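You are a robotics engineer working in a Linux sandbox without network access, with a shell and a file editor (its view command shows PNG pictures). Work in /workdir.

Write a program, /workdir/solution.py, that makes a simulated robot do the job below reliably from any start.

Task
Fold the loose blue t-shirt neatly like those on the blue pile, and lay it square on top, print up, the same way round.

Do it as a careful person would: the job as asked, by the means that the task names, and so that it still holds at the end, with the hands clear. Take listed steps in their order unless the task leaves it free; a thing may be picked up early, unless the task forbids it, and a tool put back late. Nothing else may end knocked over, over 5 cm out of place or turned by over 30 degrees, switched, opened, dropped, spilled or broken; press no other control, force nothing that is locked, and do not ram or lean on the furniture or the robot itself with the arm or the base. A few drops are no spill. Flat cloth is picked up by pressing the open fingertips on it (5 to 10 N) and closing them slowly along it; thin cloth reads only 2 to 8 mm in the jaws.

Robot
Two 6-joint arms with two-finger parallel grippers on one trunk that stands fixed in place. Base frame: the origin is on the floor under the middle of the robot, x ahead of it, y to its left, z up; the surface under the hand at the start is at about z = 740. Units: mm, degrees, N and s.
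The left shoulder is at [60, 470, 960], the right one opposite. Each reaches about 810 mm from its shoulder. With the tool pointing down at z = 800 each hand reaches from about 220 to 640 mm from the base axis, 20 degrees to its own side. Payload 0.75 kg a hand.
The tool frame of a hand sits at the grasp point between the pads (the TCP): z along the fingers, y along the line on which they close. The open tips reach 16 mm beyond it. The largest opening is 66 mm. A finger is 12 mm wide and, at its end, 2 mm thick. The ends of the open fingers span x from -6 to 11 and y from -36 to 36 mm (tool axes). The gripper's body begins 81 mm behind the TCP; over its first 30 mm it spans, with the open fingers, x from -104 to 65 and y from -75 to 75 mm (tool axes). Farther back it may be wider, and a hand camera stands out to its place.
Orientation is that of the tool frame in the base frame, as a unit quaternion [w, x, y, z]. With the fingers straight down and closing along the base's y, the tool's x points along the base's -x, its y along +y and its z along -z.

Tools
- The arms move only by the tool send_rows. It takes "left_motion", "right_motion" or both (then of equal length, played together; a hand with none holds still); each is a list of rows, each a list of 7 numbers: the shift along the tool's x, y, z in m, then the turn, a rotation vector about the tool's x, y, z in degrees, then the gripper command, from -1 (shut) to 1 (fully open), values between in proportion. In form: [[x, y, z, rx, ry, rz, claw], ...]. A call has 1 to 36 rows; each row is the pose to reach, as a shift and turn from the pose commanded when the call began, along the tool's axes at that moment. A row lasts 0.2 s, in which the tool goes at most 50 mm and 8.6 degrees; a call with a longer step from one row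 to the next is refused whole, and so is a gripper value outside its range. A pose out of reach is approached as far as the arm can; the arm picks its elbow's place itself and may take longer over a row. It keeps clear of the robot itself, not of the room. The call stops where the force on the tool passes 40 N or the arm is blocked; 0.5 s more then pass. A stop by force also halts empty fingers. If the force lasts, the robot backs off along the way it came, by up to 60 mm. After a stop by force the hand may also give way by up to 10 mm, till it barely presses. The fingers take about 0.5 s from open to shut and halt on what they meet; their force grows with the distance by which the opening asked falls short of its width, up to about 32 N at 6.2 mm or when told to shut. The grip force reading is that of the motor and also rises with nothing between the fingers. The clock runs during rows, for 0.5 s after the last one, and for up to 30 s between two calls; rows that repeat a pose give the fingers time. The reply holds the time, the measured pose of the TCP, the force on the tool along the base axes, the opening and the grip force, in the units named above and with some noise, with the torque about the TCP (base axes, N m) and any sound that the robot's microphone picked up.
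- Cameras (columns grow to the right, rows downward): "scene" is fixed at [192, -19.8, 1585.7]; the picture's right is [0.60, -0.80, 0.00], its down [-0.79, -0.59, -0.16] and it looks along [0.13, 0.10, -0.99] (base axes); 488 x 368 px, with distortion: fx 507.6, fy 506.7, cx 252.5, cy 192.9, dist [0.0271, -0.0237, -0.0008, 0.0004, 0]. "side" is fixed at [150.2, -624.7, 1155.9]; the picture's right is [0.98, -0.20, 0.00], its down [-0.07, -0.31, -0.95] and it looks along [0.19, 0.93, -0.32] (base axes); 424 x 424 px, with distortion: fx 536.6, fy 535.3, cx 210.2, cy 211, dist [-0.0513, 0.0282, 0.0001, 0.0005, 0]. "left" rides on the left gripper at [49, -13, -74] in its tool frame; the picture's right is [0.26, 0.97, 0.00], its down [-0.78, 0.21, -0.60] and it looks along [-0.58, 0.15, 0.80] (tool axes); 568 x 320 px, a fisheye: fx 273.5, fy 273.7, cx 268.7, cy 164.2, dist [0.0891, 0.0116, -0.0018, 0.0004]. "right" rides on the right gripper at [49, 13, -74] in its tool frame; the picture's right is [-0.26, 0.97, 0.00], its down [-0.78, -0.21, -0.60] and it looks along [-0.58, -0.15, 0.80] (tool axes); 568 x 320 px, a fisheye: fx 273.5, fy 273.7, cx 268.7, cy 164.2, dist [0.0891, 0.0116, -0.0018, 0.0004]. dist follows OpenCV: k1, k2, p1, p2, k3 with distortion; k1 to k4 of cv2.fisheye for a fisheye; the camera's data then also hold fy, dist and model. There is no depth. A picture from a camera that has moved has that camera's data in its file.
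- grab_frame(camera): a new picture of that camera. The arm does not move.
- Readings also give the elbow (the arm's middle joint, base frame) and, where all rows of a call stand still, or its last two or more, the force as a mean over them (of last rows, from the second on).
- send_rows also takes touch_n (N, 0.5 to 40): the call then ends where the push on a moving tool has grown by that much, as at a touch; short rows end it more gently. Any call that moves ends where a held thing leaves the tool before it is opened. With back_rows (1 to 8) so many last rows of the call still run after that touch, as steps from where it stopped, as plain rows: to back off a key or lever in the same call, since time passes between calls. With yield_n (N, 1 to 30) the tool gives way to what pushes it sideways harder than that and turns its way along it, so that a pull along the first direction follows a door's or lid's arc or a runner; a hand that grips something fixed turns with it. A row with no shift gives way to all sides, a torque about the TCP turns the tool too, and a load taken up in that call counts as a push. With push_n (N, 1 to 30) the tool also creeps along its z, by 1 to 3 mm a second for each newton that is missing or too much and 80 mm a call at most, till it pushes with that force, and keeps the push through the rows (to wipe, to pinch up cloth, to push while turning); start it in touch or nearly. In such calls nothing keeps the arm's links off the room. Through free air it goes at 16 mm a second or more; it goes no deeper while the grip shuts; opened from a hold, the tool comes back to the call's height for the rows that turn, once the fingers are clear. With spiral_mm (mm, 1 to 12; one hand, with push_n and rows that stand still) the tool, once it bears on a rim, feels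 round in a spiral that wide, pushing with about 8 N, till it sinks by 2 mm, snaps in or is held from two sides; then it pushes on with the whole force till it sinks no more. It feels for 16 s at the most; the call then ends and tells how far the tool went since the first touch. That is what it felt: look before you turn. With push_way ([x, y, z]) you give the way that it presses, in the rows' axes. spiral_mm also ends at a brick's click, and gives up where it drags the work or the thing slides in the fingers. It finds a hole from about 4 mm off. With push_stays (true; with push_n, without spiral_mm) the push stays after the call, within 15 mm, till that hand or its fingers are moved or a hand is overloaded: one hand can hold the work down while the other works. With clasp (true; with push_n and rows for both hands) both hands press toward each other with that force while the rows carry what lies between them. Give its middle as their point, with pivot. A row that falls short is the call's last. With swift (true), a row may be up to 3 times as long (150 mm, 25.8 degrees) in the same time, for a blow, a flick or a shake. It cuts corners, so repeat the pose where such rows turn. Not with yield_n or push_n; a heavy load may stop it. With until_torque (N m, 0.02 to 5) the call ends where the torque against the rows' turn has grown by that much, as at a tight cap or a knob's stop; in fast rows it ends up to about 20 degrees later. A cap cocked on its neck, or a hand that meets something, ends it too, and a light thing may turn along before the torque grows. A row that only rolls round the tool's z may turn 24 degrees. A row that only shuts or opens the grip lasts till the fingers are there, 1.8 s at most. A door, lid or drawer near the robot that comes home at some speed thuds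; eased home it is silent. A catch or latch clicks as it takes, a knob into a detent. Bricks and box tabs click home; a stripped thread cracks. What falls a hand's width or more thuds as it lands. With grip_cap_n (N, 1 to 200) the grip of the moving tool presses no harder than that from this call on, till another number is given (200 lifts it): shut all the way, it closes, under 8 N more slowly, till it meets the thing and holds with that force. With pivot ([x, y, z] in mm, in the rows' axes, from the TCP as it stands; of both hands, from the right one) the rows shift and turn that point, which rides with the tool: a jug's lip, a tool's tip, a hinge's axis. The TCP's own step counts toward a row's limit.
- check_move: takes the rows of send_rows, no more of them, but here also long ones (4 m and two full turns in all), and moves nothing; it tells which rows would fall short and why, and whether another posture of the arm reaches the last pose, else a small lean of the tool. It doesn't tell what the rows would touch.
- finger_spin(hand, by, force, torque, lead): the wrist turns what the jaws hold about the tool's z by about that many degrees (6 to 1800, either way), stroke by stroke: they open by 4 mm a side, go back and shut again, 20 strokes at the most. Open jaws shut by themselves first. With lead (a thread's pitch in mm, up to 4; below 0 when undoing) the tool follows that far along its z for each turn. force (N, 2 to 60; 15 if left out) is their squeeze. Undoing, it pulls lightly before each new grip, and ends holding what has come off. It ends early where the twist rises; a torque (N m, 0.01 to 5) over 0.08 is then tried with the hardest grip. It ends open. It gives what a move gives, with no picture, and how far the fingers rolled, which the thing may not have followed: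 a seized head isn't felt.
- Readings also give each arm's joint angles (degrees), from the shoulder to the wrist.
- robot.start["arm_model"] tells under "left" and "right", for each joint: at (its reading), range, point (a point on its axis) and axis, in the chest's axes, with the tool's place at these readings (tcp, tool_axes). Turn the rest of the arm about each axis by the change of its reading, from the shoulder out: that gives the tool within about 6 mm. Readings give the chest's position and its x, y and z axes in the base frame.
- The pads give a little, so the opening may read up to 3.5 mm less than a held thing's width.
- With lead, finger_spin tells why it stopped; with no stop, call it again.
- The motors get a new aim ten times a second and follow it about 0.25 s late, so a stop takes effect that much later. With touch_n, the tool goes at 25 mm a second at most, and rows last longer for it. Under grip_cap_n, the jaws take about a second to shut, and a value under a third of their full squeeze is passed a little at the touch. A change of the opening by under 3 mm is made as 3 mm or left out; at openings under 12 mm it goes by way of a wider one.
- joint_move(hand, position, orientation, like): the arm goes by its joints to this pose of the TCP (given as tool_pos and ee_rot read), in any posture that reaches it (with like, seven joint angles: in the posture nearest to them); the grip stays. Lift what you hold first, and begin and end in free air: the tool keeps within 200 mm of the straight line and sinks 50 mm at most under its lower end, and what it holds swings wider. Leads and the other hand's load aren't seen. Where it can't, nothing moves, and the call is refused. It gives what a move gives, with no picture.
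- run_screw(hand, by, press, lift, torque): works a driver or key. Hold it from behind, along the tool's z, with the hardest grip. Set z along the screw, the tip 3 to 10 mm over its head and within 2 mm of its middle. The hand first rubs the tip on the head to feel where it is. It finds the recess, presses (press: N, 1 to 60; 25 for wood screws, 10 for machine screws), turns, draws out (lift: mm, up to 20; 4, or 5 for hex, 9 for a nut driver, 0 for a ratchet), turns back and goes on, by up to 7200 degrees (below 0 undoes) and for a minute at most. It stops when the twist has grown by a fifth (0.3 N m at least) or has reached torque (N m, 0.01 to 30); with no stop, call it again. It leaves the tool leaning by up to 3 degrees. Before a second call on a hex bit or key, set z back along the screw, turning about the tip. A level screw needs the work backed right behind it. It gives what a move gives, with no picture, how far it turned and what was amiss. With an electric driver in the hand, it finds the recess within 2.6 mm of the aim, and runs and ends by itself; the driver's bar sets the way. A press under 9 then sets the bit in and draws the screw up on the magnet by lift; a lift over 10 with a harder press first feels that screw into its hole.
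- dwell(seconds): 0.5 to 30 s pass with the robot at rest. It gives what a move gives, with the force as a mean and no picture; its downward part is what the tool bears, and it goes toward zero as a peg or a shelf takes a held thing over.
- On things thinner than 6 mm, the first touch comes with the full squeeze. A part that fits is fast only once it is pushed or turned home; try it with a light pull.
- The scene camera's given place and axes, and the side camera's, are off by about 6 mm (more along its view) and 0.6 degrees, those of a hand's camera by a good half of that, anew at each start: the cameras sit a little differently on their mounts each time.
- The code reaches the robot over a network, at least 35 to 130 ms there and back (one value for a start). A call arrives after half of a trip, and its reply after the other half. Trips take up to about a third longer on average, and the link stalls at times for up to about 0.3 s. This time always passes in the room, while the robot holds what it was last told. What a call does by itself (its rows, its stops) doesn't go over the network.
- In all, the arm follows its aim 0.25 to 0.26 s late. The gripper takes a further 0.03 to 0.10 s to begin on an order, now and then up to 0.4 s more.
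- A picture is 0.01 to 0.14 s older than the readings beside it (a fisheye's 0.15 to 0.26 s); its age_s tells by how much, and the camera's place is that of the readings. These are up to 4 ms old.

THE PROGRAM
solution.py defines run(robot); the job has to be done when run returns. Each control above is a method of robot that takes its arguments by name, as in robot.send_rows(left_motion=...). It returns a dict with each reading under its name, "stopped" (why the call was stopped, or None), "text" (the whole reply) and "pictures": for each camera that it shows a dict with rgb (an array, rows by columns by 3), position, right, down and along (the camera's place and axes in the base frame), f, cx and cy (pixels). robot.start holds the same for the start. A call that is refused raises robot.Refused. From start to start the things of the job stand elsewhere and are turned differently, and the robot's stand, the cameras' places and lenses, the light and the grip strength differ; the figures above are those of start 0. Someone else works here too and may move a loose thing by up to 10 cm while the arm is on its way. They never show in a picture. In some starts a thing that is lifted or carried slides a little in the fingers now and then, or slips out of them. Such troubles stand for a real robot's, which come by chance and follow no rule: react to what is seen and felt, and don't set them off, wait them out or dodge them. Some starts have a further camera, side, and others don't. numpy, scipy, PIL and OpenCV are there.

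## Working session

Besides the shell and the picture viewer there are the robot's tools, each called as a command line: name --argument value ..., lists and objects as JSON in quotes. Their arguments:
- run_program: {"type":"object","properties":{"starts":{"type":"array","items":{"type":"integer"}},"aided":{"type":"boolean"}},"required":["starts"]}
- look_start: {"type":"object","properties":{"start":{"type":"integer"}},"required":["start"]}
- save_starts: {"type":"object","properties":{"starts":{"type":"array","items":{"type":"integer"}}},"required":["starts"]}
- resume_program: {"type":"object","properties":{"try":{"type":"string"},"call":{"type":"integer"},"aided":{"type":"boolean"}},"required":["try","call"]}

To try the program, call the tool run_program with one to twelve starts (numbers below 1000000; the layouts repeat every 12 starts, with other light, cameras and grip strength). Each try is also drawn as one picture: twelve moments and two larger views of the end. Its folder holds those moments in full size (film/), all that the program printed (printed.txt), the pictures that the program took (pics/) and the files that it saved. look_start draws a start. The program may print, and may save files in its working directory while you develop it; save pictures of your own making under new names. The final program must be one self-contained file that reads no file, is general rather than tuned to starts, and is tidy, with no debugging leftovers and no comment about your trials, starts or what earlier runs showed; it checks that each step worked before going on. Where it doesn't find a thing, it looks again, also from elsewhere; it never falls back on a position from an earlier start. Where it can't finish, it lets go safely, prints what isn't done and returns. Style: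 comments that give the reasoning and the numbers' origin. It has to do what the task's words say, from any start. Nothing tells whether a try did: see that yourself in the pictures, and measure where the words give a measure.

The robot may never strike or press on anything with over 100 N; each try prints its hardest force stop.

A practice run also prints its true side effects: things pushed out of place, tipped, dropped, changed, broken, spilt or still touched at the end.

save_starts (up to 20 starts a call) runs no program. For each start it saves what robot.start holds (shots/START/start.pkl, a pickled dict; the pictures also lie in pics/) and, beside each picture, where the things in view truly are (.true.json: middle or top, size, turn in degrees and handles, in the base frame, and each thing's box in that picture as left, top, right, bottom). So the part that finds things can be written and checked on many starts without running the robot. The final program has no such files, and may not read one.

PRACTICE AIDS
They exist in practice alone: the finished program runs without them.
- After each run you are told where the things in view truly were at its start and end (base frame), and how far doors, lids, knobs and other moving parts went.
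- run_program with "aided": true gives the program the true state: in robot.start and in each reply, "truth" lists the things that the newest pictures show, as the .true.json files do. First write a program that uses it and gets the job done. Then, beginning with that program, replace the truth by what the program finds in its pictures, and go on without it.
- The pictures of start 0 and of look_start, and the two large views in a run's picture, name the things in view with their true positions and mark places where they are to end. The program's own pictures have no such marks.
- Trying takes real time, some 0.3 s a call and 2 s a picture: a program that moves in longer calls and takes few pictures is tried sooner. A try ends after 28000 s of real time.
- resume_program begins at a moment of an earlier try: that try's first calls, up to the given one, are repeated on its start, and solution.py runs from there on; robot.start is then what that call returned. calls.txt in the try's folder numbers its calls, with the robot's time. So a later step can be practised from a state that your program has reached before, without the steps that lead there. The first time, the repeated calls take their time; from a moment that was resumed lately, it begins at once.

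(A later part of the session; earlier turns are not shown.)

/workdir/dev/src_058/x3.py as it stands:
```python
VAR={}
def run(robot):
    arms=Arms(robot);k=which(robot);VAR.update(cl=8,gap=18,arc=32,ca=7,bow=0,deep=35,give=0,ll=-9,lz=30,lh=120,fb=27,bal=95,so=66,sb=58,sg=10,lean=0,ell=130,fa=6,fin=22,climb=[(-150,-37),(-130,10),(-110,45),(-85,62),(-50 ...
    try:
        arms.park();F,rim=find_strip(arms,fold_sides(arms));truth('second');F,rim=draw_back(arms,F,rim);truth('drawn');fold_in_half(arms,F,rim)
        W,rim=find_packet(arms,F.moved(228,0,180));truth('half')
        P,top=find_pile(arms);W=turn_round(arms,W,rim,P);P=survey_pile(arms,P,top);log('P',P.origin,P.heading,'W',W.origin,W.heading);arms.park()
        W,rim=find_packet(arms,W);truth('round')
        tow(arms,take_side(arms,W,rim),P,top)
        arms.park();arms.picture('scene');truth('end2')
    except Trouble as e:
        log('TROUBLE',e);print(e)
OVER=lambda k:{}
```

```bash
cd /workdir && cat src/c_grip.py src/d_fold.py
```

```text
# ---------------------------------------------------------------- gripping

class Spot:
    """A place at the cloth's edge, and how a hand stands over it.

    The joints' readings are off by a centimetre or two at the tips, differently in each posture.
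    The hand's camera shares that error, so a close-up of the spot gives the frame in which this
    hand, in this posture, truly meets it.

    The jaws close across the outline at its point edge, one finger bite millimetres on the cloth.
    The tips meet something at the height top, and the outline lies at the height z.
    """

    def __init__(self, hand, outline, frame, edge, azimuth, opening, bite, top=CLOTH, z=TABLE + 2, least=0, thick=0):
        self.hand, self.outline, self.frame, self.edge = hand, outline, frame, np.array(edge, float)
        self.azimuth, self.opening, self.top, self.z, self.least = azimuth, opening, top, z, least
        self.thick = thick
        across = unit(azimuth + 90)[:2]
        self.inward = across * np.sign(across @ (outline.mean(axis=0) - self.edge))
        self.at = self.edge + (bite - opening / 2) * self.inward
        self.rot, self.lag, self.rise, self.got = None, np.zeros(3), 0.0, None

    def place(self, z=0.0):
        return self.frame(*self.at, z)

    def stand(self, spare=4):
        """Chooses the posture. Far out, the hand turns toward its arm's line, along which it can lean."""
        if self.rot is not None and in_reach(self.hand, self.place(TABLE - 10), self.rot):
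            return
        wish = self.frame.heading + self.azimuth
        toward = np.sign(bearing(self.place() - SHOULDER[self.hand]) - wish)
        options = [(turn, level_posture(self.hand, self.place(), wish + toward * turn, self.least, spare))
                   for turn in range(0, 36, 5)]
        options = [(turn + tilt_of(rot), turn, rot) for turn, rot in options if rot is not None]
        if not options:
            raise Trouble('a place to grip is out of reach')
        _, turn, self.rot = min(options, key=lambda option: option[0])
        self.azimuth += toward * turn

    def above(self, heights):
        self.stand()
        return [pose(self.hand, self.place(self.top + self.rise + up + self.thick * (up > 20)) - self.lag, self.rot, self.opening)
                for up in heights]

    def look(self, arms, across=False):
        """Moves the frame to where the hand's camera sees the outline. Gives how far that was."""
        frame, fit = match(arms.picture(self.hand), self.outline, self.frame, self.edge, 80, 36,
                           range(-12, 13, 2), 1, z=self.z + self.rise, focus=40)
        shift = frame(*self.edge) - self.frame(*self.edge)
        if across:
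            inward = self.inward @ self.frame.axes[:2]
            shift = inward * (inward @ shift)
        log('  look', self.hand, shift[:2].round(), round(frame.heading - self.frame.heading), round(fit, 2), 'lag', arms.lag(self.hand).round(), 'tilt', tilt_of(self.rot).round(), 'az', self.azimuth, 'rise', round(self.rise))  #DEV
        if fit < 0.7:
            raise Trouble('the cloth is not where it was seen')
        self.frame = self.frame.shifted(shift)
        return np.linalg.norm(shift)


def sight(arms, spot, approach, across=False):
    """Hovers over the spot until its place, as this hand reads it, has settled."""
    for _ in range(3):
        arms.play({spot.hand: spot.above(approach)})
        if spot.look(arms, across) < 14:
            break
        approach = approach[-1:]
    return spot.frame(*spot.edge)


def press_down(arms, hands, force):
    """Lowers the hands until they read that force; the arm gives about 1 mm for each newton."""
    for _ in range(6):
        short = {h: force - arms.press(h) for h in hands}
        short = {h: n for h, n in short.items() if (n > 1.5 or arms.lag(h)[2] < 8) and arms.lag(h)[2] < 18}
        if not short:
            return
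        arms.play({h: [pose(h, *arms.nudge(h, (0, 0, -np.clip(1.1 * n, 3, 7))))] for h, n in short.items()})


def touch(arms, spots, force, within, approach):
    """Sets the open tips on the spots, by the hands' cameras.

    The camera looks at a slant, so a wrong height puts the cloth in a wrong place. The look from
    above is therefore checked by one taken in touch, where the height is known.
    """
    arms.play({s.hand: s.above(approach) for s in spots})
    for s in spots:
        if s.look(arms, across=s.thick > 0) > 30:       # nearly as far as one look searches
            sight(arms, s, approach[-1:], across=s.thick > 0)
        # Pressing makes the tips skid about 2 mm away from the shoulder.
        s.lag = arms.lag(s.hand) * [1, 1, 0] + 2 * unit(bearing(s.place() - SHOULDER[s.hand]))
    for slack in (1, 1.3, 2, 3):
        arms.play({s.hand: s.above((22, 12, 3, -7)) for s in spots})
        press_down(arms, [s.hand for s in spots], force)
        show(arms, 'down', [s.hand for s in spots])  #DEV
        again = []
        for s in spots:
            s.rise, s.lag = arms.tip(s.hand)[2] - s.top, arms.lag(s.hand) * [1, 1, 0]
            if not s.thick:
                s.look(arms)
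            miss = (s.above([0])[0][0] - arms.goal[s.hand][0])[:2]
            log('  miss', s.hand, miss.round())  #DEV
            if np.linalg.norm(miss) > within * slack:
                again.append(s)
        spots = again
        if not spots:
            return
        arms.play({s.hand: [pose(s.hand, *arms.nudge(s.hand, (0, 0, 38 + s.thick)))] for s in spots})
    raise Trouble('the cloth could not be aimed at')


def pinch(arms, spots, within=6, thinnest=1.0, give=0):
    """Presses the open tips on the spots and shuts them; a hand that got nothing tries again."""
    approach = (90, 50, 24)
    for force in (12, 14, 16):      # as read; some of it is the joints' friction
        touch(arms, spots, force, within, approach)
        got = {s.hand: s.frame.local(arms.tip(s.hand)) for s in spots}
        try:
            arms.play({s.hand: [arms.nudge(s.hand, give * s.inward @ s.frame.axes[:2], 0)] for s in spots}, grip_cap_n=25)
            if give:
                arms.play({s.hand: [arms.goal[s.hand]] * 4 for s in spots})
        except Trouble:
            log('STOP in shut')  #DEV
            # A fingertip has snagged, and the stop has halted the fingers: begin again.
            arms.play({s.hand: [arms.nudge(s.hand, (0, 0, up), s.opening) for up in (0, 0, 30 + s.thick)] for s in spots})
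            continue
        show(arms, 'shut', got)  #DEV
        for s in spots:
            s.got = got[s.hand]
        # Empty jaws read 0; one fold of this cloth reads more than 1 mm.
        spots, approach = [s for s in spots if arms.width(s.hand) < thinnest], (24,)
        if not spots:
            return
        log('MISS', [s.hand for s in spots])  #DEV
        arms.play({s.hand: [arms.nudge(s.hand, (0, 0, up), s.opening) for up in (0, 38 + s.thick)] for s in spots})
        for s in spots:
            s.at = s.at + 4 * s.inward
    raise Trouble('the cloth could not be pinched')


def unmoved(arms, outline, frame, z=TABLE + 2):
    """Checks that nobody has shifted the shirt since it was seen in frame. The hands may hide most of it."""
    middle = (outline[:, 0].max() / 2, 0)
    now, fit = match(arms.picture('scene'), outline, frame, middle, middle[0] + 100, 110, (-8, -4, 0, 4, 8), 4, z)
    log('unmoved', (now(*middle) - frame(*middle))[:2].round(), round(fit, 2))  #DEV
    if fit > 0.85 and np.linalg.norm(now(*middle) - frame(*middle)) > 25:
        raise Trouble('the shirt was moved')

# ----------------------------------------------------------------- folding

# The shirts on the pile are 189 mm wide and 229 mm long. Half of this one is 218 mm long.
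HALF_WIDTHS, FOLDED_LENGTH = np.array([92, 87]), 216
SHOULDER_AT = 424       # from the hem to where a side fold meets the shoulder


def hand_on(side):
    return 'left' if side > 0 else 'right'


def dragged(frame, held, pull, spread):
    """Where cloth gets to when its point held is pulled along: a plate with even friction.

    The middle of its weight lies 240 mm from the hem, and the weight a mean of spread from there.
    """
    for _ in range(6):
        arm, step = frame(*held) - frame(240, 0), pull / 6
        turn = np.degrees(np.cross(arm, step)[2] / (spread ** 2 + arm @ arm))
        frame = Frame(frame(*held) + step, frame.heading + turn).moved(-held[0], -held[1])
    return frame


def drag(arms, hand, pull, turn):
    tip, rot, _ = arms.goal[hand]
    arms.play({hand: [pose(hand, tip + pull * u, Rot.from_euler('z', turn * u, degrees=True) * rot)
                      for u in np.linspace(0, 1, 3 + int(np.linalg.norm(pull) / 15))]})


def mirror(point, line):
    """Where point gets to by a fold along the line through two points."""
    across = unit(bearing(line[1] - line[0]) + 90)[:2]
    return point - 2 * across * (across @ (point - line[0]))


def side_fold(widths, side):
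    return np.c_[(0, SHOULDER_AT), side * widths]


def fold_side(arms, frame, outline, side, widths, centre):
    """Turns one side over the back by its cuff; the rest of that side follows like a page.

    widths are those to be left at the hem and at the shoulder. With centre, the shirt is first
    pulled by that cuff to the middle between the arms.
    """
    hand = hand_on(side)
    # Across the cuff, one finger 11 mm off the cloth and one 23 mm on it. More stays curled up.
    cuff = Spot(hand, SHIRT, frame, (315, 237.5 * side), 28 * side, 34, 23)
    pinch(arms, [cuff])
    unmoved(arms, outline, frame)
    held, offset = cuff.got + 17 * cuff.inward, cuff.frame.origin - frame.origin
    arms.play({hand: [pose(hand, cuff.frame(*cuff.got, CLOTH + cuff.rise + 10), cuff.rot)]})
    pull = np.array([0, -frame(SHOULDER_AT, 0)[1] / 1.1, 0])    # the shirt turns a little as it comes
    if centre and side * pull[1] > 15:
        log('pull', pull.round())  #DEV
        goal = dragged(frame, held, pull, 155)
        drag(arms, hand, pull, goal.heading - frame.heading)
        frame = locate(arms.picture('scene'), outline, goal, 60)
        truth('pulled')  #DEV

    # The cloth needs 14 mm to turn up into the jaws. A low arc rolls the fold right down to the hem.
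    start, begun = arms.goal[hand][0], bearing(arms.goal[hand][1].apply([-1, 0, 0]))
    end = mirror(held, side_fold(widths, side)) + (VAR['ca'], (14 + VAR['cl']) * side)
    end = frame(*end, CLOTH + cuff.rise + VAR['gap'] + 4 * centre) + offset
    arms.play({hand: [pose(hand, start + (end - start) * (1 - np.cos(u * np.pi)) / 2
                           + np.sin(u * np.pi) * (VAR['bow'] * frame.axes[0] + [0, 0, VAR['arc']]),
                           posture(begun + (frame.heading - 28 * side - begun) * u))
                      for u in np.linspace(0, 1, 17)]})

    # A fold can be drawn in but not pushed out, so it is laid wide and then drawn in by sight.
    for tries in range(3):
        show(arms, 'end', [hand])  #DEV
        picture = arms.picture('scene')
        frame = locate(picture, outline, frame, 30, skip=side)
        truth('hold%d' % centre)  #DEV
        a, width = edge_beyond(picture, frame.moved(0, 0, 90 * side), (50, 220), -side * np.arange(20, 400))
        lies = line_through(-side * a, width, (0, SHOULDER_AT), widths)
        pull = mirror(held, side_fold(np.minimum(lies, widths), side)) - mirror(held, side_fold(lies, side))
        log('  lies', lies.round(), 'wish', np.round(widths), 'pull', pull.round(), [(int(-side * a[i]), int(width[i])) for i in range(0, len(a), 50)])  #DEV
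        if (lies - widths).max() < 6 or tries == 2:
            break
        drag(arms, hand, pull @ frame.axes[:2] * min(1, 25 / np.linalg.norm(pull)), 0)
    let_go(arms, [hand], 34)
    arms.park([hand])
    return frame, lies


def one_side_folded(side, widths):
    """The outline with that side folded in, to these widths from the hem to the shoulder."""
    return np.r_[np.c_[np.linspace(0, SHOULDER_AT, len(widths)), widths], SHIRT[5:]] * [1, side]


def fold_first_side(arms):
    frame = locate(arms.picture('scene'), SHIRT, Frame((220, 0), 0), 200, 48)
    # A hand reaches across the shirt only if it lies toward that hand's side.
    side = 1 if frame(330, 0)[1] > 0 else -1
    return side, *fold_side(arms, frame, SHIRT, side, HALF_WIDTHS, False)


def fold_second_side(arms, side, frame, lies):
    """Folds the side opposite to this one, so far that the two together leave the right width."""
    picture, outline = arms.picture('scene'), one_side_folded(side, lies)
    frame = locate(picture, SHIRT, locate(picture, outline, frame, 120), 9, 2, skip=side)
    rim = silhouette(picture, outline, frame)
    first = np.array([side_at(rim, side, a) for a in (40, 200, 360)])
    log('first', first.round())  #DEV
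    truth('first')  #DEV
    widths = np.clip(2 * HALF_WIDTHS - first[[0, 2]], HALF_WIDTHS - 6, HALF_WIDTHS + 4)
    return fold_side(arms, frame, one_side_folded(side, first), -side, widths, True)[0]


def find_strip(arms, frame):
    """The frame of the shirt with both sides folded (origin at the middle of the hem), and its rim."""
    picture = arms.picture('scene')
    frame = locate(picture, STRIP, frame, 120, z=TABLE + 8)
    for _ in range(2):
        rim = silhouette(picture, STRIP, frame)
        near, far = [(side_at(rim, 1, a) - side_at(rim, -1, a)) / 2 for a in (70, 360)]
        hem = np.median(rim[(abs(rim[:, 1]) < 60) & (rim[:, 0] < 200), 0])
        frame = frame.moved(70, near, bearing((290, far - near))).moved(hem - 70, 0)
    rim = silhouette(picture, STRIP, frame)
    log('strip', frame.origin[:2].round(), round(frame.heading, 1), 'len', rim[:, 0].max().round(),  #DEV
        'w', [round(side_at(rim, 1, a) + side_at(rim, -1, a)) for a in (35, 120, 220, 300, 380)], 'off', round(off_station(frame, 0), 1))  #DEV
    return frame, rim


def off_station(frame, spare, margin=0):
    """By how many millimetres the strip misses the place where both hands can fold it in half.

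    Leaning as far as it may, a hand reaches 712 mm from its shoulder, of which 24 are kept for
    its error. At the hem it must keep off the base plate.
    """
    far = max(np.linalg.norm((frame(410, 80 * SIDE[h]) - SHOULDER[h])[:2]) for h in HANDS) - 688 + margin
    near = 175 - min(frame(0, l)[0] for l in (-80, 80))
    return np.linalg.norm(np.maximum([far + spare, near + spare, 3 * (abs(frame.heading) - 9) + spare], 0))


def draw_back(arms, frame, margin):
    """Pulls the strip by a corner of the hem until its far end is in reach. Pushed cloth would buckle."""
    frame, rim = find_strip(arms, frame)
    truth('second')  #DEV
    for _ in range(3):
        if off_station(frame, 0, margin) < 2:
            break
        plans = [(side, length * unit(frame.heading + side * slant)) for side in (1, -1)
                 for length in range(10, 130, 5) for slant in range(90, 201, 10)]
        side, pull = min(plans, key=lambda plan: off_station(dragged(frame, (35, 80 * plan[0]), plan[1], 125), 9, margin)
                         + 0.1 * np.linalg.norm(plan[1]))
        goal, width = dragged(frame, (35, 80 * side), pull, 125), side_at(rim, side, 35)
        log('pull', side, pull.round(), 'to', goal.origin.round(), round(goal.heading))  #DEV
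        corner = Spot(hand_on(side), rim, frame, (35, width * side), -180 * side, 36, 24, z=TABLE + 6, least=16)
        pinch(arms, [corner], within=9)
        arms.play({corner.hand: [pose(corner.hand, corner.frame(*corner.got, CLOTH + corner.rise + 10), corner.rot)]})
        drag(arms, corner.hand, pull, goal.heading - frame.heading)
        let_go(arms, [corner.hand], 36)
        arms.park([corner.hand])
        frame, rim = find_strip(arms, goal)
    truth('drawn')  #DEV
    return frame, rim


def overlap(arms, frame, rim, corners, expected):
    """How far each held corner has still to go toward the hem, and how far the two lie to the left."""
    picture, lanes = arms.picture('scene'), np.arange(-75, 76)
    truth('land')  #DEV
    # The whole shirt may have slid, so the hem is measured too. The round fold is widest 15 mm up.
    _, hem = edge_beyond(picture, frame.moved(0, 0, 180), (-45, 40), lanes, TABLE + 4)
    hem = -np.median(hem) if len(hem) > 20 else 10
    l, fold = edge_beyond(picture, frame, (hem + 196, hem + 290), lanes, TABLE + 15)
    lengths = line_through(l, fold - hem, (40, -40), np.full(2, expected))

    # Each hand's camera shows how far inside the lower layer's edge its tips are.
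    inside = []
    for s in corners:
        side, tip = SIDE[s.hand], frame.local(arms.tip(s.hand))
        _, edge = edge_beyond(arms.picture(s.hand), frame.moved(0, 0, 90 * side), (45, 150),
                              -side * (tip[0] + np.arange(-35, 20)), TABLE + 5)
        taken = side_at(rim, side, 385) - side * s.got[1]
        inside.append(np.median(edge) - side * tip[1] - taken if len(edge) > 5 else np.nan)
        log('  inside', s.hand, len(edge), np.round(inside[-1]), 'taken', round(taken), 'tip', tip.round())  #DEV
    # Where only one edge shows, that hand is brought to its own place.
    inside = np.where(np.isnan(inside), -VAR['ll'], inside)
    log('  fold', lengths.round(1), len(l), 'hem', hem, 'aside', round((inside[1] - inside[0]) / 2, 1))  #DEV
    return np.clip(2 * (lengths - FOLDED_LENGTH), 0, 30), np.clip((inside[1] - inside[0]) / 2, -15, 15)


def take_corners(arms, frame):
    """Pinches both shoulder corners. If that fails they may lie farther out than they looked, so they are drawn nearer."""
    for margin in (0, 16, 28):
        frame, rim = draw_back(arms, frame, margin)
        corners = [Spot(hand_on(side), rim, frame, rim[np.argmax(rim @ unit(45 * side)[:2])], -45 * side, 44,
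                        VAR['deep'][side < 0], z=TABLE + 7) for side in (1, -1)]
        log('corners', [s.edge.round() for s in corners])  #DEV
        try:
            # The thick corner curls up round a pressing finger, which blurs the look taken in touch.
            pinch(arms, corners, within=13, thinnest=1.8)
            return frame, rim, corners
        except Trouble as trouble:
            log('TROUBLE corners', trouble)  #DEV
            arms.clear()
    raise Trouble('the shoulder corners could not be taken')


def fold_in_half(arms, frame):
    """Lays the collar end over the hem, by both shoulder corners, which brings the print up."""
    frame, rim, corners = take_corners(arms, frame)
    unmoved(arms, STRIP, frame, TABLE + 8)
    wish, paths = np.array([(FOLDED_LENGTH, -80), (FOLDED_LENGTH, 80)]), {}
    for s in corners:
        side, paths[s.hand] = SIDE[s.hand], []
        # The bend and the turn up into the jaws take 20 mm, and 14 more are left to be drawn in by sight.
        start = s.frame(*s.got, CLOTH + s.rise + 12)
        end = frame(*(mirror(s.got, wish) + (48, VAR['ll'] * side)), CLOTH + VAR['lz'])
        for u in np.linspace(0, 1, 25):
            tip = start + (end - start) * (1 - np.cos(u * np.pi)) / 2 + np.sin(u * np.pi) * np.array([0, -6 * side, VAR['lh']])
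            # Each hand turns as its corner does, and lands leaning inward, which keeps the two apart.
            k = np.clip((u - 0.1) / 0.7, 0, 1)
            tilt = tilt_of(s.rot) * (1 - k) + 34 * k + 8 * np.sin(k * np.pi)
            paths[s.hand].append(pose(s.hand, tip, posture(frame.heading + s.azimuth * (1 - k) - 128 * side * k, tilt)))
    arms.play(paths)

    for tries in range(3):
        show(arms, 'land')  #DEV
        ahead, aside = overlap(arms, frame, rim, corners, FOLDED_LENGTH + 7 * (tries == 0))
        if (ahead.max() < 5 and abs(aside) < 3.5) or tries == 2:
            break
        arms.play({h: [pose(h, *arms.nudge(h, np.array([-by, -aside]) @ frame.axes[:2] * u)) for u in (0.3, 0.7, 1)]
                   for h, by in zip(HANDS, ahead)})
    let_go(arms, HANDS, 34)
    arms.play({h: [pose(h, frame(120, SIDE[h] * 170, CLOTH + 170), posture(frame.heading - 110 * SIDE[h], 36), 34)] for h in HANDS})
    arms.park()
    return frame.moved(FOLDED_LENGTH, 0, 180)
```

```bash
cd /workdir && cat src/e_lay.py src/f_run.py src/dev.py src/x3.py mk.py
```

```text
# ------------------------------------------------------------------ laying

# The frame of a folded shirt has its origin in the middle of the fold and heads for the collar.
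FOLDED = mirrored([(0, 94.5), (205, 94.5), (217, 68), (229, 53), (218, 25), (215, 0)])     # on the pile
PACKET = mirrored([(0, 92), (FOLDED_LENGTH, 92)])                                          # this one
CAMERA = np.array([47.0, -13.0, -90.0])     # the left hand's camera from its tips, tool axes
PILE_TOP = TABLE + 62       # three shirts of 21 mm
# Lifted by its side, the shirt's open corner droops, and the pile's wall would tuck it under. So the
# shirt is towed on this much too far out, where that corner hangs past the pile, and drawn back after.
OVERHANG = 66
BALANCE = 95        # from the fold to abreast of the middle of the weight


def find_packet(arms, frame):
    """The frame and the rim of the folded shirt, which lies about in this frame, and its rainbow's place."""
    picture = arms.picture('scene')
    frame = locate(picture, PACKET, frame, 120, 32, TABLE + 14)
    rim = silhouette(picture, PACKET, frame, TABLE + 14)
    fold = np.median(rim[(abs(rim[:, 1]) < 60) & (rim[:, 0] < 100), 0])
    log('packet', frame.moved(fold, 0).origin[:2].round(), frame.heading, np.ptp(rim, axis=0).round())  #DEV
    return frame.moved(fold, 0), rim - (fold, 0), picture


def look_down(arms, place):
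    """A picture from straight above this place; the camera looks down when the hand leans by 45 degrees."""
    rot = posture(90, -45)
    arms.play({'left': [pose('left', np.r_[place[:2], 1130] - rot.apply(CAMERA), rot, 66)]})
    return arms.picture('left')


def find_pile(arms):
    """The frame of the pile's top shirt, to within the few centimetres that a hand's camera is off."""
    for place in ((380, 460), (380, 660), (560, 460), (560, 660), (380, 280)):
        for _ in range(3):
            picture = look_down(arms, place)
            frame, fit = match(picture, FOLDED, Frame(place, 0).moved(-115, 0), (115, 0), 260, 180, range(-90, 90, 6), 6, PILE_TOP)
            log('pile?', place, frame(115, 0)[:2].round(), frame.heading, round(fit, 2))  #DEV
            if fit < 0.6 or np.linalg.norm(frame(115, 0)[:2] - place) < 45:
                break
            place = frame(115, 0)[:2]
        frame, fit = match(picture, FOLDED, frame, (115, 0), 170, 12, np.arange(-6, 6.1), 1.5, PILE_TOP)
        log('pile', frame(115, 0)[:2].round(), frame.heading, round(fit, 2))  #DEV
        truth('pile')  #DEV
        if fit > 0.8:
            # The rainbow's crown lies 100 mm from the fold, so 129 mm from the other end.
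            log('pile rainbow', rainbow(picture, frame, PILE_TOP))  #DEV
            return frame
    raise Trouble('the pile was not found')


def survey_pile(arms, frame):
    """The pile's frame as the left hand reads it in the posture in which it lays the shirt down."""
    far = Spot('left', FOLDED, frame, (205, 94.5), 0, 66, 43, PILE_TOP, PILE_TOP)
    shoulder = sight(arms, far, (120, 70, 30))
    near = Spot('left', FOLDED, far.frame, (40, 94.5), 0, 66, 43, PILE_TOP, PILE_TOP)
    heading = bearing(shoulder - sight(arms, near, (30,), across=True))
    arms.play({'left': near.above([90])})
    log('survey', Frame(shoulder, heading)(-90, -94.5).round(), round(heading, 1))  #DEV
    return Frame(shoulder, heading).moved(-205, -94.5)


def turn_round(arms, frame, pile):
    """Tows the shirt by the middle of its fold to the pile's right, and swings it round there."""
    arms.park(['left'])
    frame, rim, _ = find_packet(arms, frame)
    grip = Spot('left', rim, frame, (0, 0), -270, 44, 27, z=TABLE + 12, thick=30)
    pinch(arms, [grip], within=7)
    unmoved(arms, PACKET, frame, TABLE + 14)
    ell, low = 165, TABLE + 25
    start, goal = grip.frame(ell + grip.got[0], grip.got[1]), pile(ell + OVERHANG, -315)
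    goal[0] = np.clip(goal[0], 410, 560)
    while pile.local(goal)[1] > -315:
        goal[1] -= 2
    way, heading = bearing(goal - start), max(pile.heading, -8)
    axles = ([(start, t) for t in np.linspace(frame.heading - 180, way, 8)]
             + [(start + (goal - start) * u, way) for u in np.linspace(0, 1, 10)[1:]]
             + [(goal, t) for t in np.linspace(way, heading + 188, 22)[1:]])
    arms.play({'left': [pose('left', axle + ell * unit(t) + [0, 0, low], posture(t - 90), spare=35) for axle, t in axles]})
    show(arms, 'turned', ['left'])  #DEV
    let_go(arms, ['left'], 40)
    arms.play({'left': [pose('left', np.r_[goal[:2], TABLE + 190], posture(20), 66)]})
    arms.park(['left'])
    return Frame(goal, heading).moved(-ell, 0)


def take_side(arms, frame, rim):
    """Pinches both halves at the shirt's left side, abreast of the middle of its weight."""
    corner = Spot('left', rim, frame, (0, side_at(rim, 1, 30)), 0, 44, 26, z=TABLE + 18, thick=30)
    sight(arms, corner, (90, 50, 24))
    grip = Spot('left', rim, corner.frame, (BALANCE, side_at(rim, 1, BALANCE)), 0, 66, VAR['sb'], z=TABLE + 12, thick=30)
    # One half alone reads about 4 mm in the jaws, and would be pulled off the other.
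    pinch(arms, [grip], within=7, thinnest=5.5, give=10)
    unmoved(arms, PACKET, frame, TABLE + 14)
    log('got', grip.got.round(), (grip.frame.origin - frame.origin).round())  #DEV
    return grip


def tow_onto(arms, frame, pile):
    """Tows the shirt by its side up onto the pile. It follows like a trailer, with its axle 130 mm behind."""
    frame, rim, _ = find_packet(arms, frame)
    truth('round')  #DEV
    pile = survey_pile(arms, pile)
    log('P', pile.origin, pile.heading, 'W', frame.origin, frame.heading)  #DEV
    grip, ell = take_side(arms, frame, rim), 130
    begun, arrive = grip.frame.heading + 90, pile.heading + 90
    last = grip.got[1] + VAR['fin']
    start, end = grip.frame(*grip.got) - (2 + ell) * unit(begun), pile(grip.got[0] + OVERHANG, last - ell)
    u = np.linspace(0, 1, 200)[:, None]
    span = np.linalg.norm(end - start)
    axle = ((1 - u) ** 3 * start + 3 * u * (1 - u) ** 2 * (start + 0.2 * span * unit(begun))
            + 3 * u ** 2 * (1 - u) * (end - 0.6 * span * unit(arrive)) + u ** 3 * end)
    travel = np.array([bearing(step) for step in np.gradient(axle, axis=0)])
    tips = axle + ell * np.array([unit(t) for t in travel])
    across = pile.local(tips)[:, 1]
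    tips[:, 2] = PILE_TOP + np.interp(across, *np.transpose(VAR['climb'] + [(last - 18, VAR['hi']), (last, 18)]))
    length = np.r_[0, np.cumsum(np.linalg.norm(np.diff(tips, axis=0), axis=1))]
    picks = np.searchsorted(length, np.linspace(0, length[-1] - 1e-6, 2 + int(length[-1] / 34)))
    arms.play({'left': [pose('left', tips[i], posture(travel[i] - 90 + grip.azimuth), spare=35) for i in picks]})
    show(arms, 'laid', ['left'])  #DEV
    let_go(arms, ['left'], 40)
    return pile


def draw_square(arms, pile, crown):
    """Draws the shirt by its fold until that lies over the pile's. crown is its rainbow's place on it."""
    picture = look_down(arms, pile(120, 0))
    truth('over')  #DEV
    # Blue on blue, the fold is hard to see, but the rainbow tells where it is. The pile's near end still shows.
    seen, fit = match(picture, FOLDED, pile, (20, 0), 130, 45, range(-14, 15, 2), 1.5, PILE_TOP, focus=60)
    fold = rainbow(picture, seen, PILE_TOP + 28) - crown
    log('over', (seen(20, 0) - pile(20, 0)).round(), round(seen.heading - pile.heading), round(fit, 2), 'fold', fold.round())  #DEV
    if fit < 0.7 or abs(fold[1]) > 60:
        raise Trouble('the shirt did not get onto the pile')
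    for tries in range(3):
        if fold[0] < 18 or tries == 2:
            break
        grip = Spot('left', FOLDED, Frame(pile(20, 0), seen.heading).moved(-20, 0), (0, 94.5), 90, VAR['po'], 0, PILE_TOP, PILE_TOP, thick=30)
        grip.inward, grip.at = np.array([1.0, 0]), np.array([0, 60.0])
        sight(arms, grip, (90, 50, 24))
        grip.edge, grip.at = np.array([0, 45.0]), fold + (VAR['pb'] - VAR['po'] / 2, 0)
        pinch(arms, [grip], within=7)
        goal = np.array([grip.got[0] - fold[0] + VAR['pe'], grip.got[1] - fold[1]])
        arms.play({'left': [pose('left', grip.frame(*at, PILE_TOP + grip.rise + 14), grip.rot) for at in np.linspace(grip.got, goal, 6)]})
        show(arms, 'drawn', ['left'])  #DEV
        let_go(arms, ['left'], 40)
        fold = rainbow(look_down(arms, pile(120, 0)), seen, PILE_TOP + 28) - crown
        log('fold', fold.round())  #DEV
    truth('end')  #DEV
    look_down(arms, pile(160, 0))  #DEV
    if abs(fold).max() > 25:
        raise Trouble('the shirt does not lie square on the pile')


# ----------------------------------------------------------------- the job

def persist(arms, step, *known):
    """Each step begins by looking, and checks what it sees. So after trouble it can let go and begin again."""
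    for tries in range(3):
        try:
            return step(arms, *known)
        except Trouble as trouble:
            log('TROUBLE', step.__name__, trouble)  #DEV
            if tries == 2:
                raise
            arms.clear()


def run(robot):
    VAR.update(OVER(which(robot))); log(VAR)  #DEV
    arms = Arms(robot)
    try:
        arms.park()
        side, frame, lies = persist(arms, fold_first_side)
        frame = persist(arms, fold_second_side, side, frame, lies)
        frame = persist(arms, fold_in_half, frame)
        frame, _, picture = persist(arms, find_packet, frame)
        truth('half')  #DEV
        crown = rainbow(picture, frame, TABLE + 28)
        log('crown', crown.round())  #DEV
        pile = persist(arms, find_pile)
        frame = persist(arms, turn_round, frame, pile)
        pile = persist(arms, tow_onto, frame, pile)
        draw_square(arms, pile, crown)
        arms.park()
    except (Trouble, robot.Refused) as trouble:
        print('The shirt is not folded on the pile:', trouble)
        arms.clear()

def log(*a):
    with open('log.txt','a') as f: print(*a,file=f)
def show(arms,tag,hs=HANDS):
    l=arms.last
    log(tag,'t',l['time_s'],*[f"| {h[0]} {arms.goal[h][0].round(0)} e{arms.lag(h).round(0)} F{np.round(l[h+'_contact_force'])} w{l[h+'_gripper_width']}" for h in hs])
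TRUTH={};N=[0]
def dev_picture(rep):
    N[0]+='scene' in rep['pictures']
    for t in rep.get('truth',[]):
        if t['name']=='blue t-shirt':TRUTH['shirt']=t
        elif t['centre'][2]>785:TRUTH['pile']=t
def truth(tag):
    log('MARK',tag,N[0])
    if 'pile' in TRUTH and tag in('pile','pivot','over','laid','end','end2'):log('PILE',tag,TRUTH['pile']['centre'],TRUTH['pile']['yaw']+90)
    if 'shirt' in TRUTH:log('TRUTH',tag,{k:(np.round(v).astype(int).tolist()) for k,v in TRUTH['shirt'].items() if k in('corners','top_z','own_corners','neck')})
def which(robot):
    p=np.array(robot.start['left_tool_pos']);return KEYS[min(KEYS,key=lambda k:np.linalg.norm(p-k))]
VAR=dict(cl=8,gap=18,arc=32,ca=7,bow=0,deep=(34,30),ll=-9,lz=30,lh=120,sb=56,fin=14,hi=48,climb=[(-150,-37),(-130,10),(-110,45),(-85,62),(-50,62),(20,55)],po=54,pb=30,pe=2)
OVER=lambda k:{}
import sys,pickle,glob,os
keys={tuple(pickle.load(open(f,'rb'))['left_tool_pos']):int(f.split('/')[1]) for f in glob.glob('shots/*/start.pkl')}
fs=sorted(glob.glob('src/[a-z]_*.py'))
src=''.join(open(f).read() for f in fs)
if sys.argv[1:]==['final']:
    src=''.join(l for l in src.splitlines(True) if '#DEV' not in l)
else:
    src+=open('src/dev.py').read()+f"KEYS={keys!r}\n"+''.join(open('src/'+a+'.py').read()+'\n' for a in sys.argv[1:])
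open('solution.py','w').write(src);compile(src,'s','exec')
```

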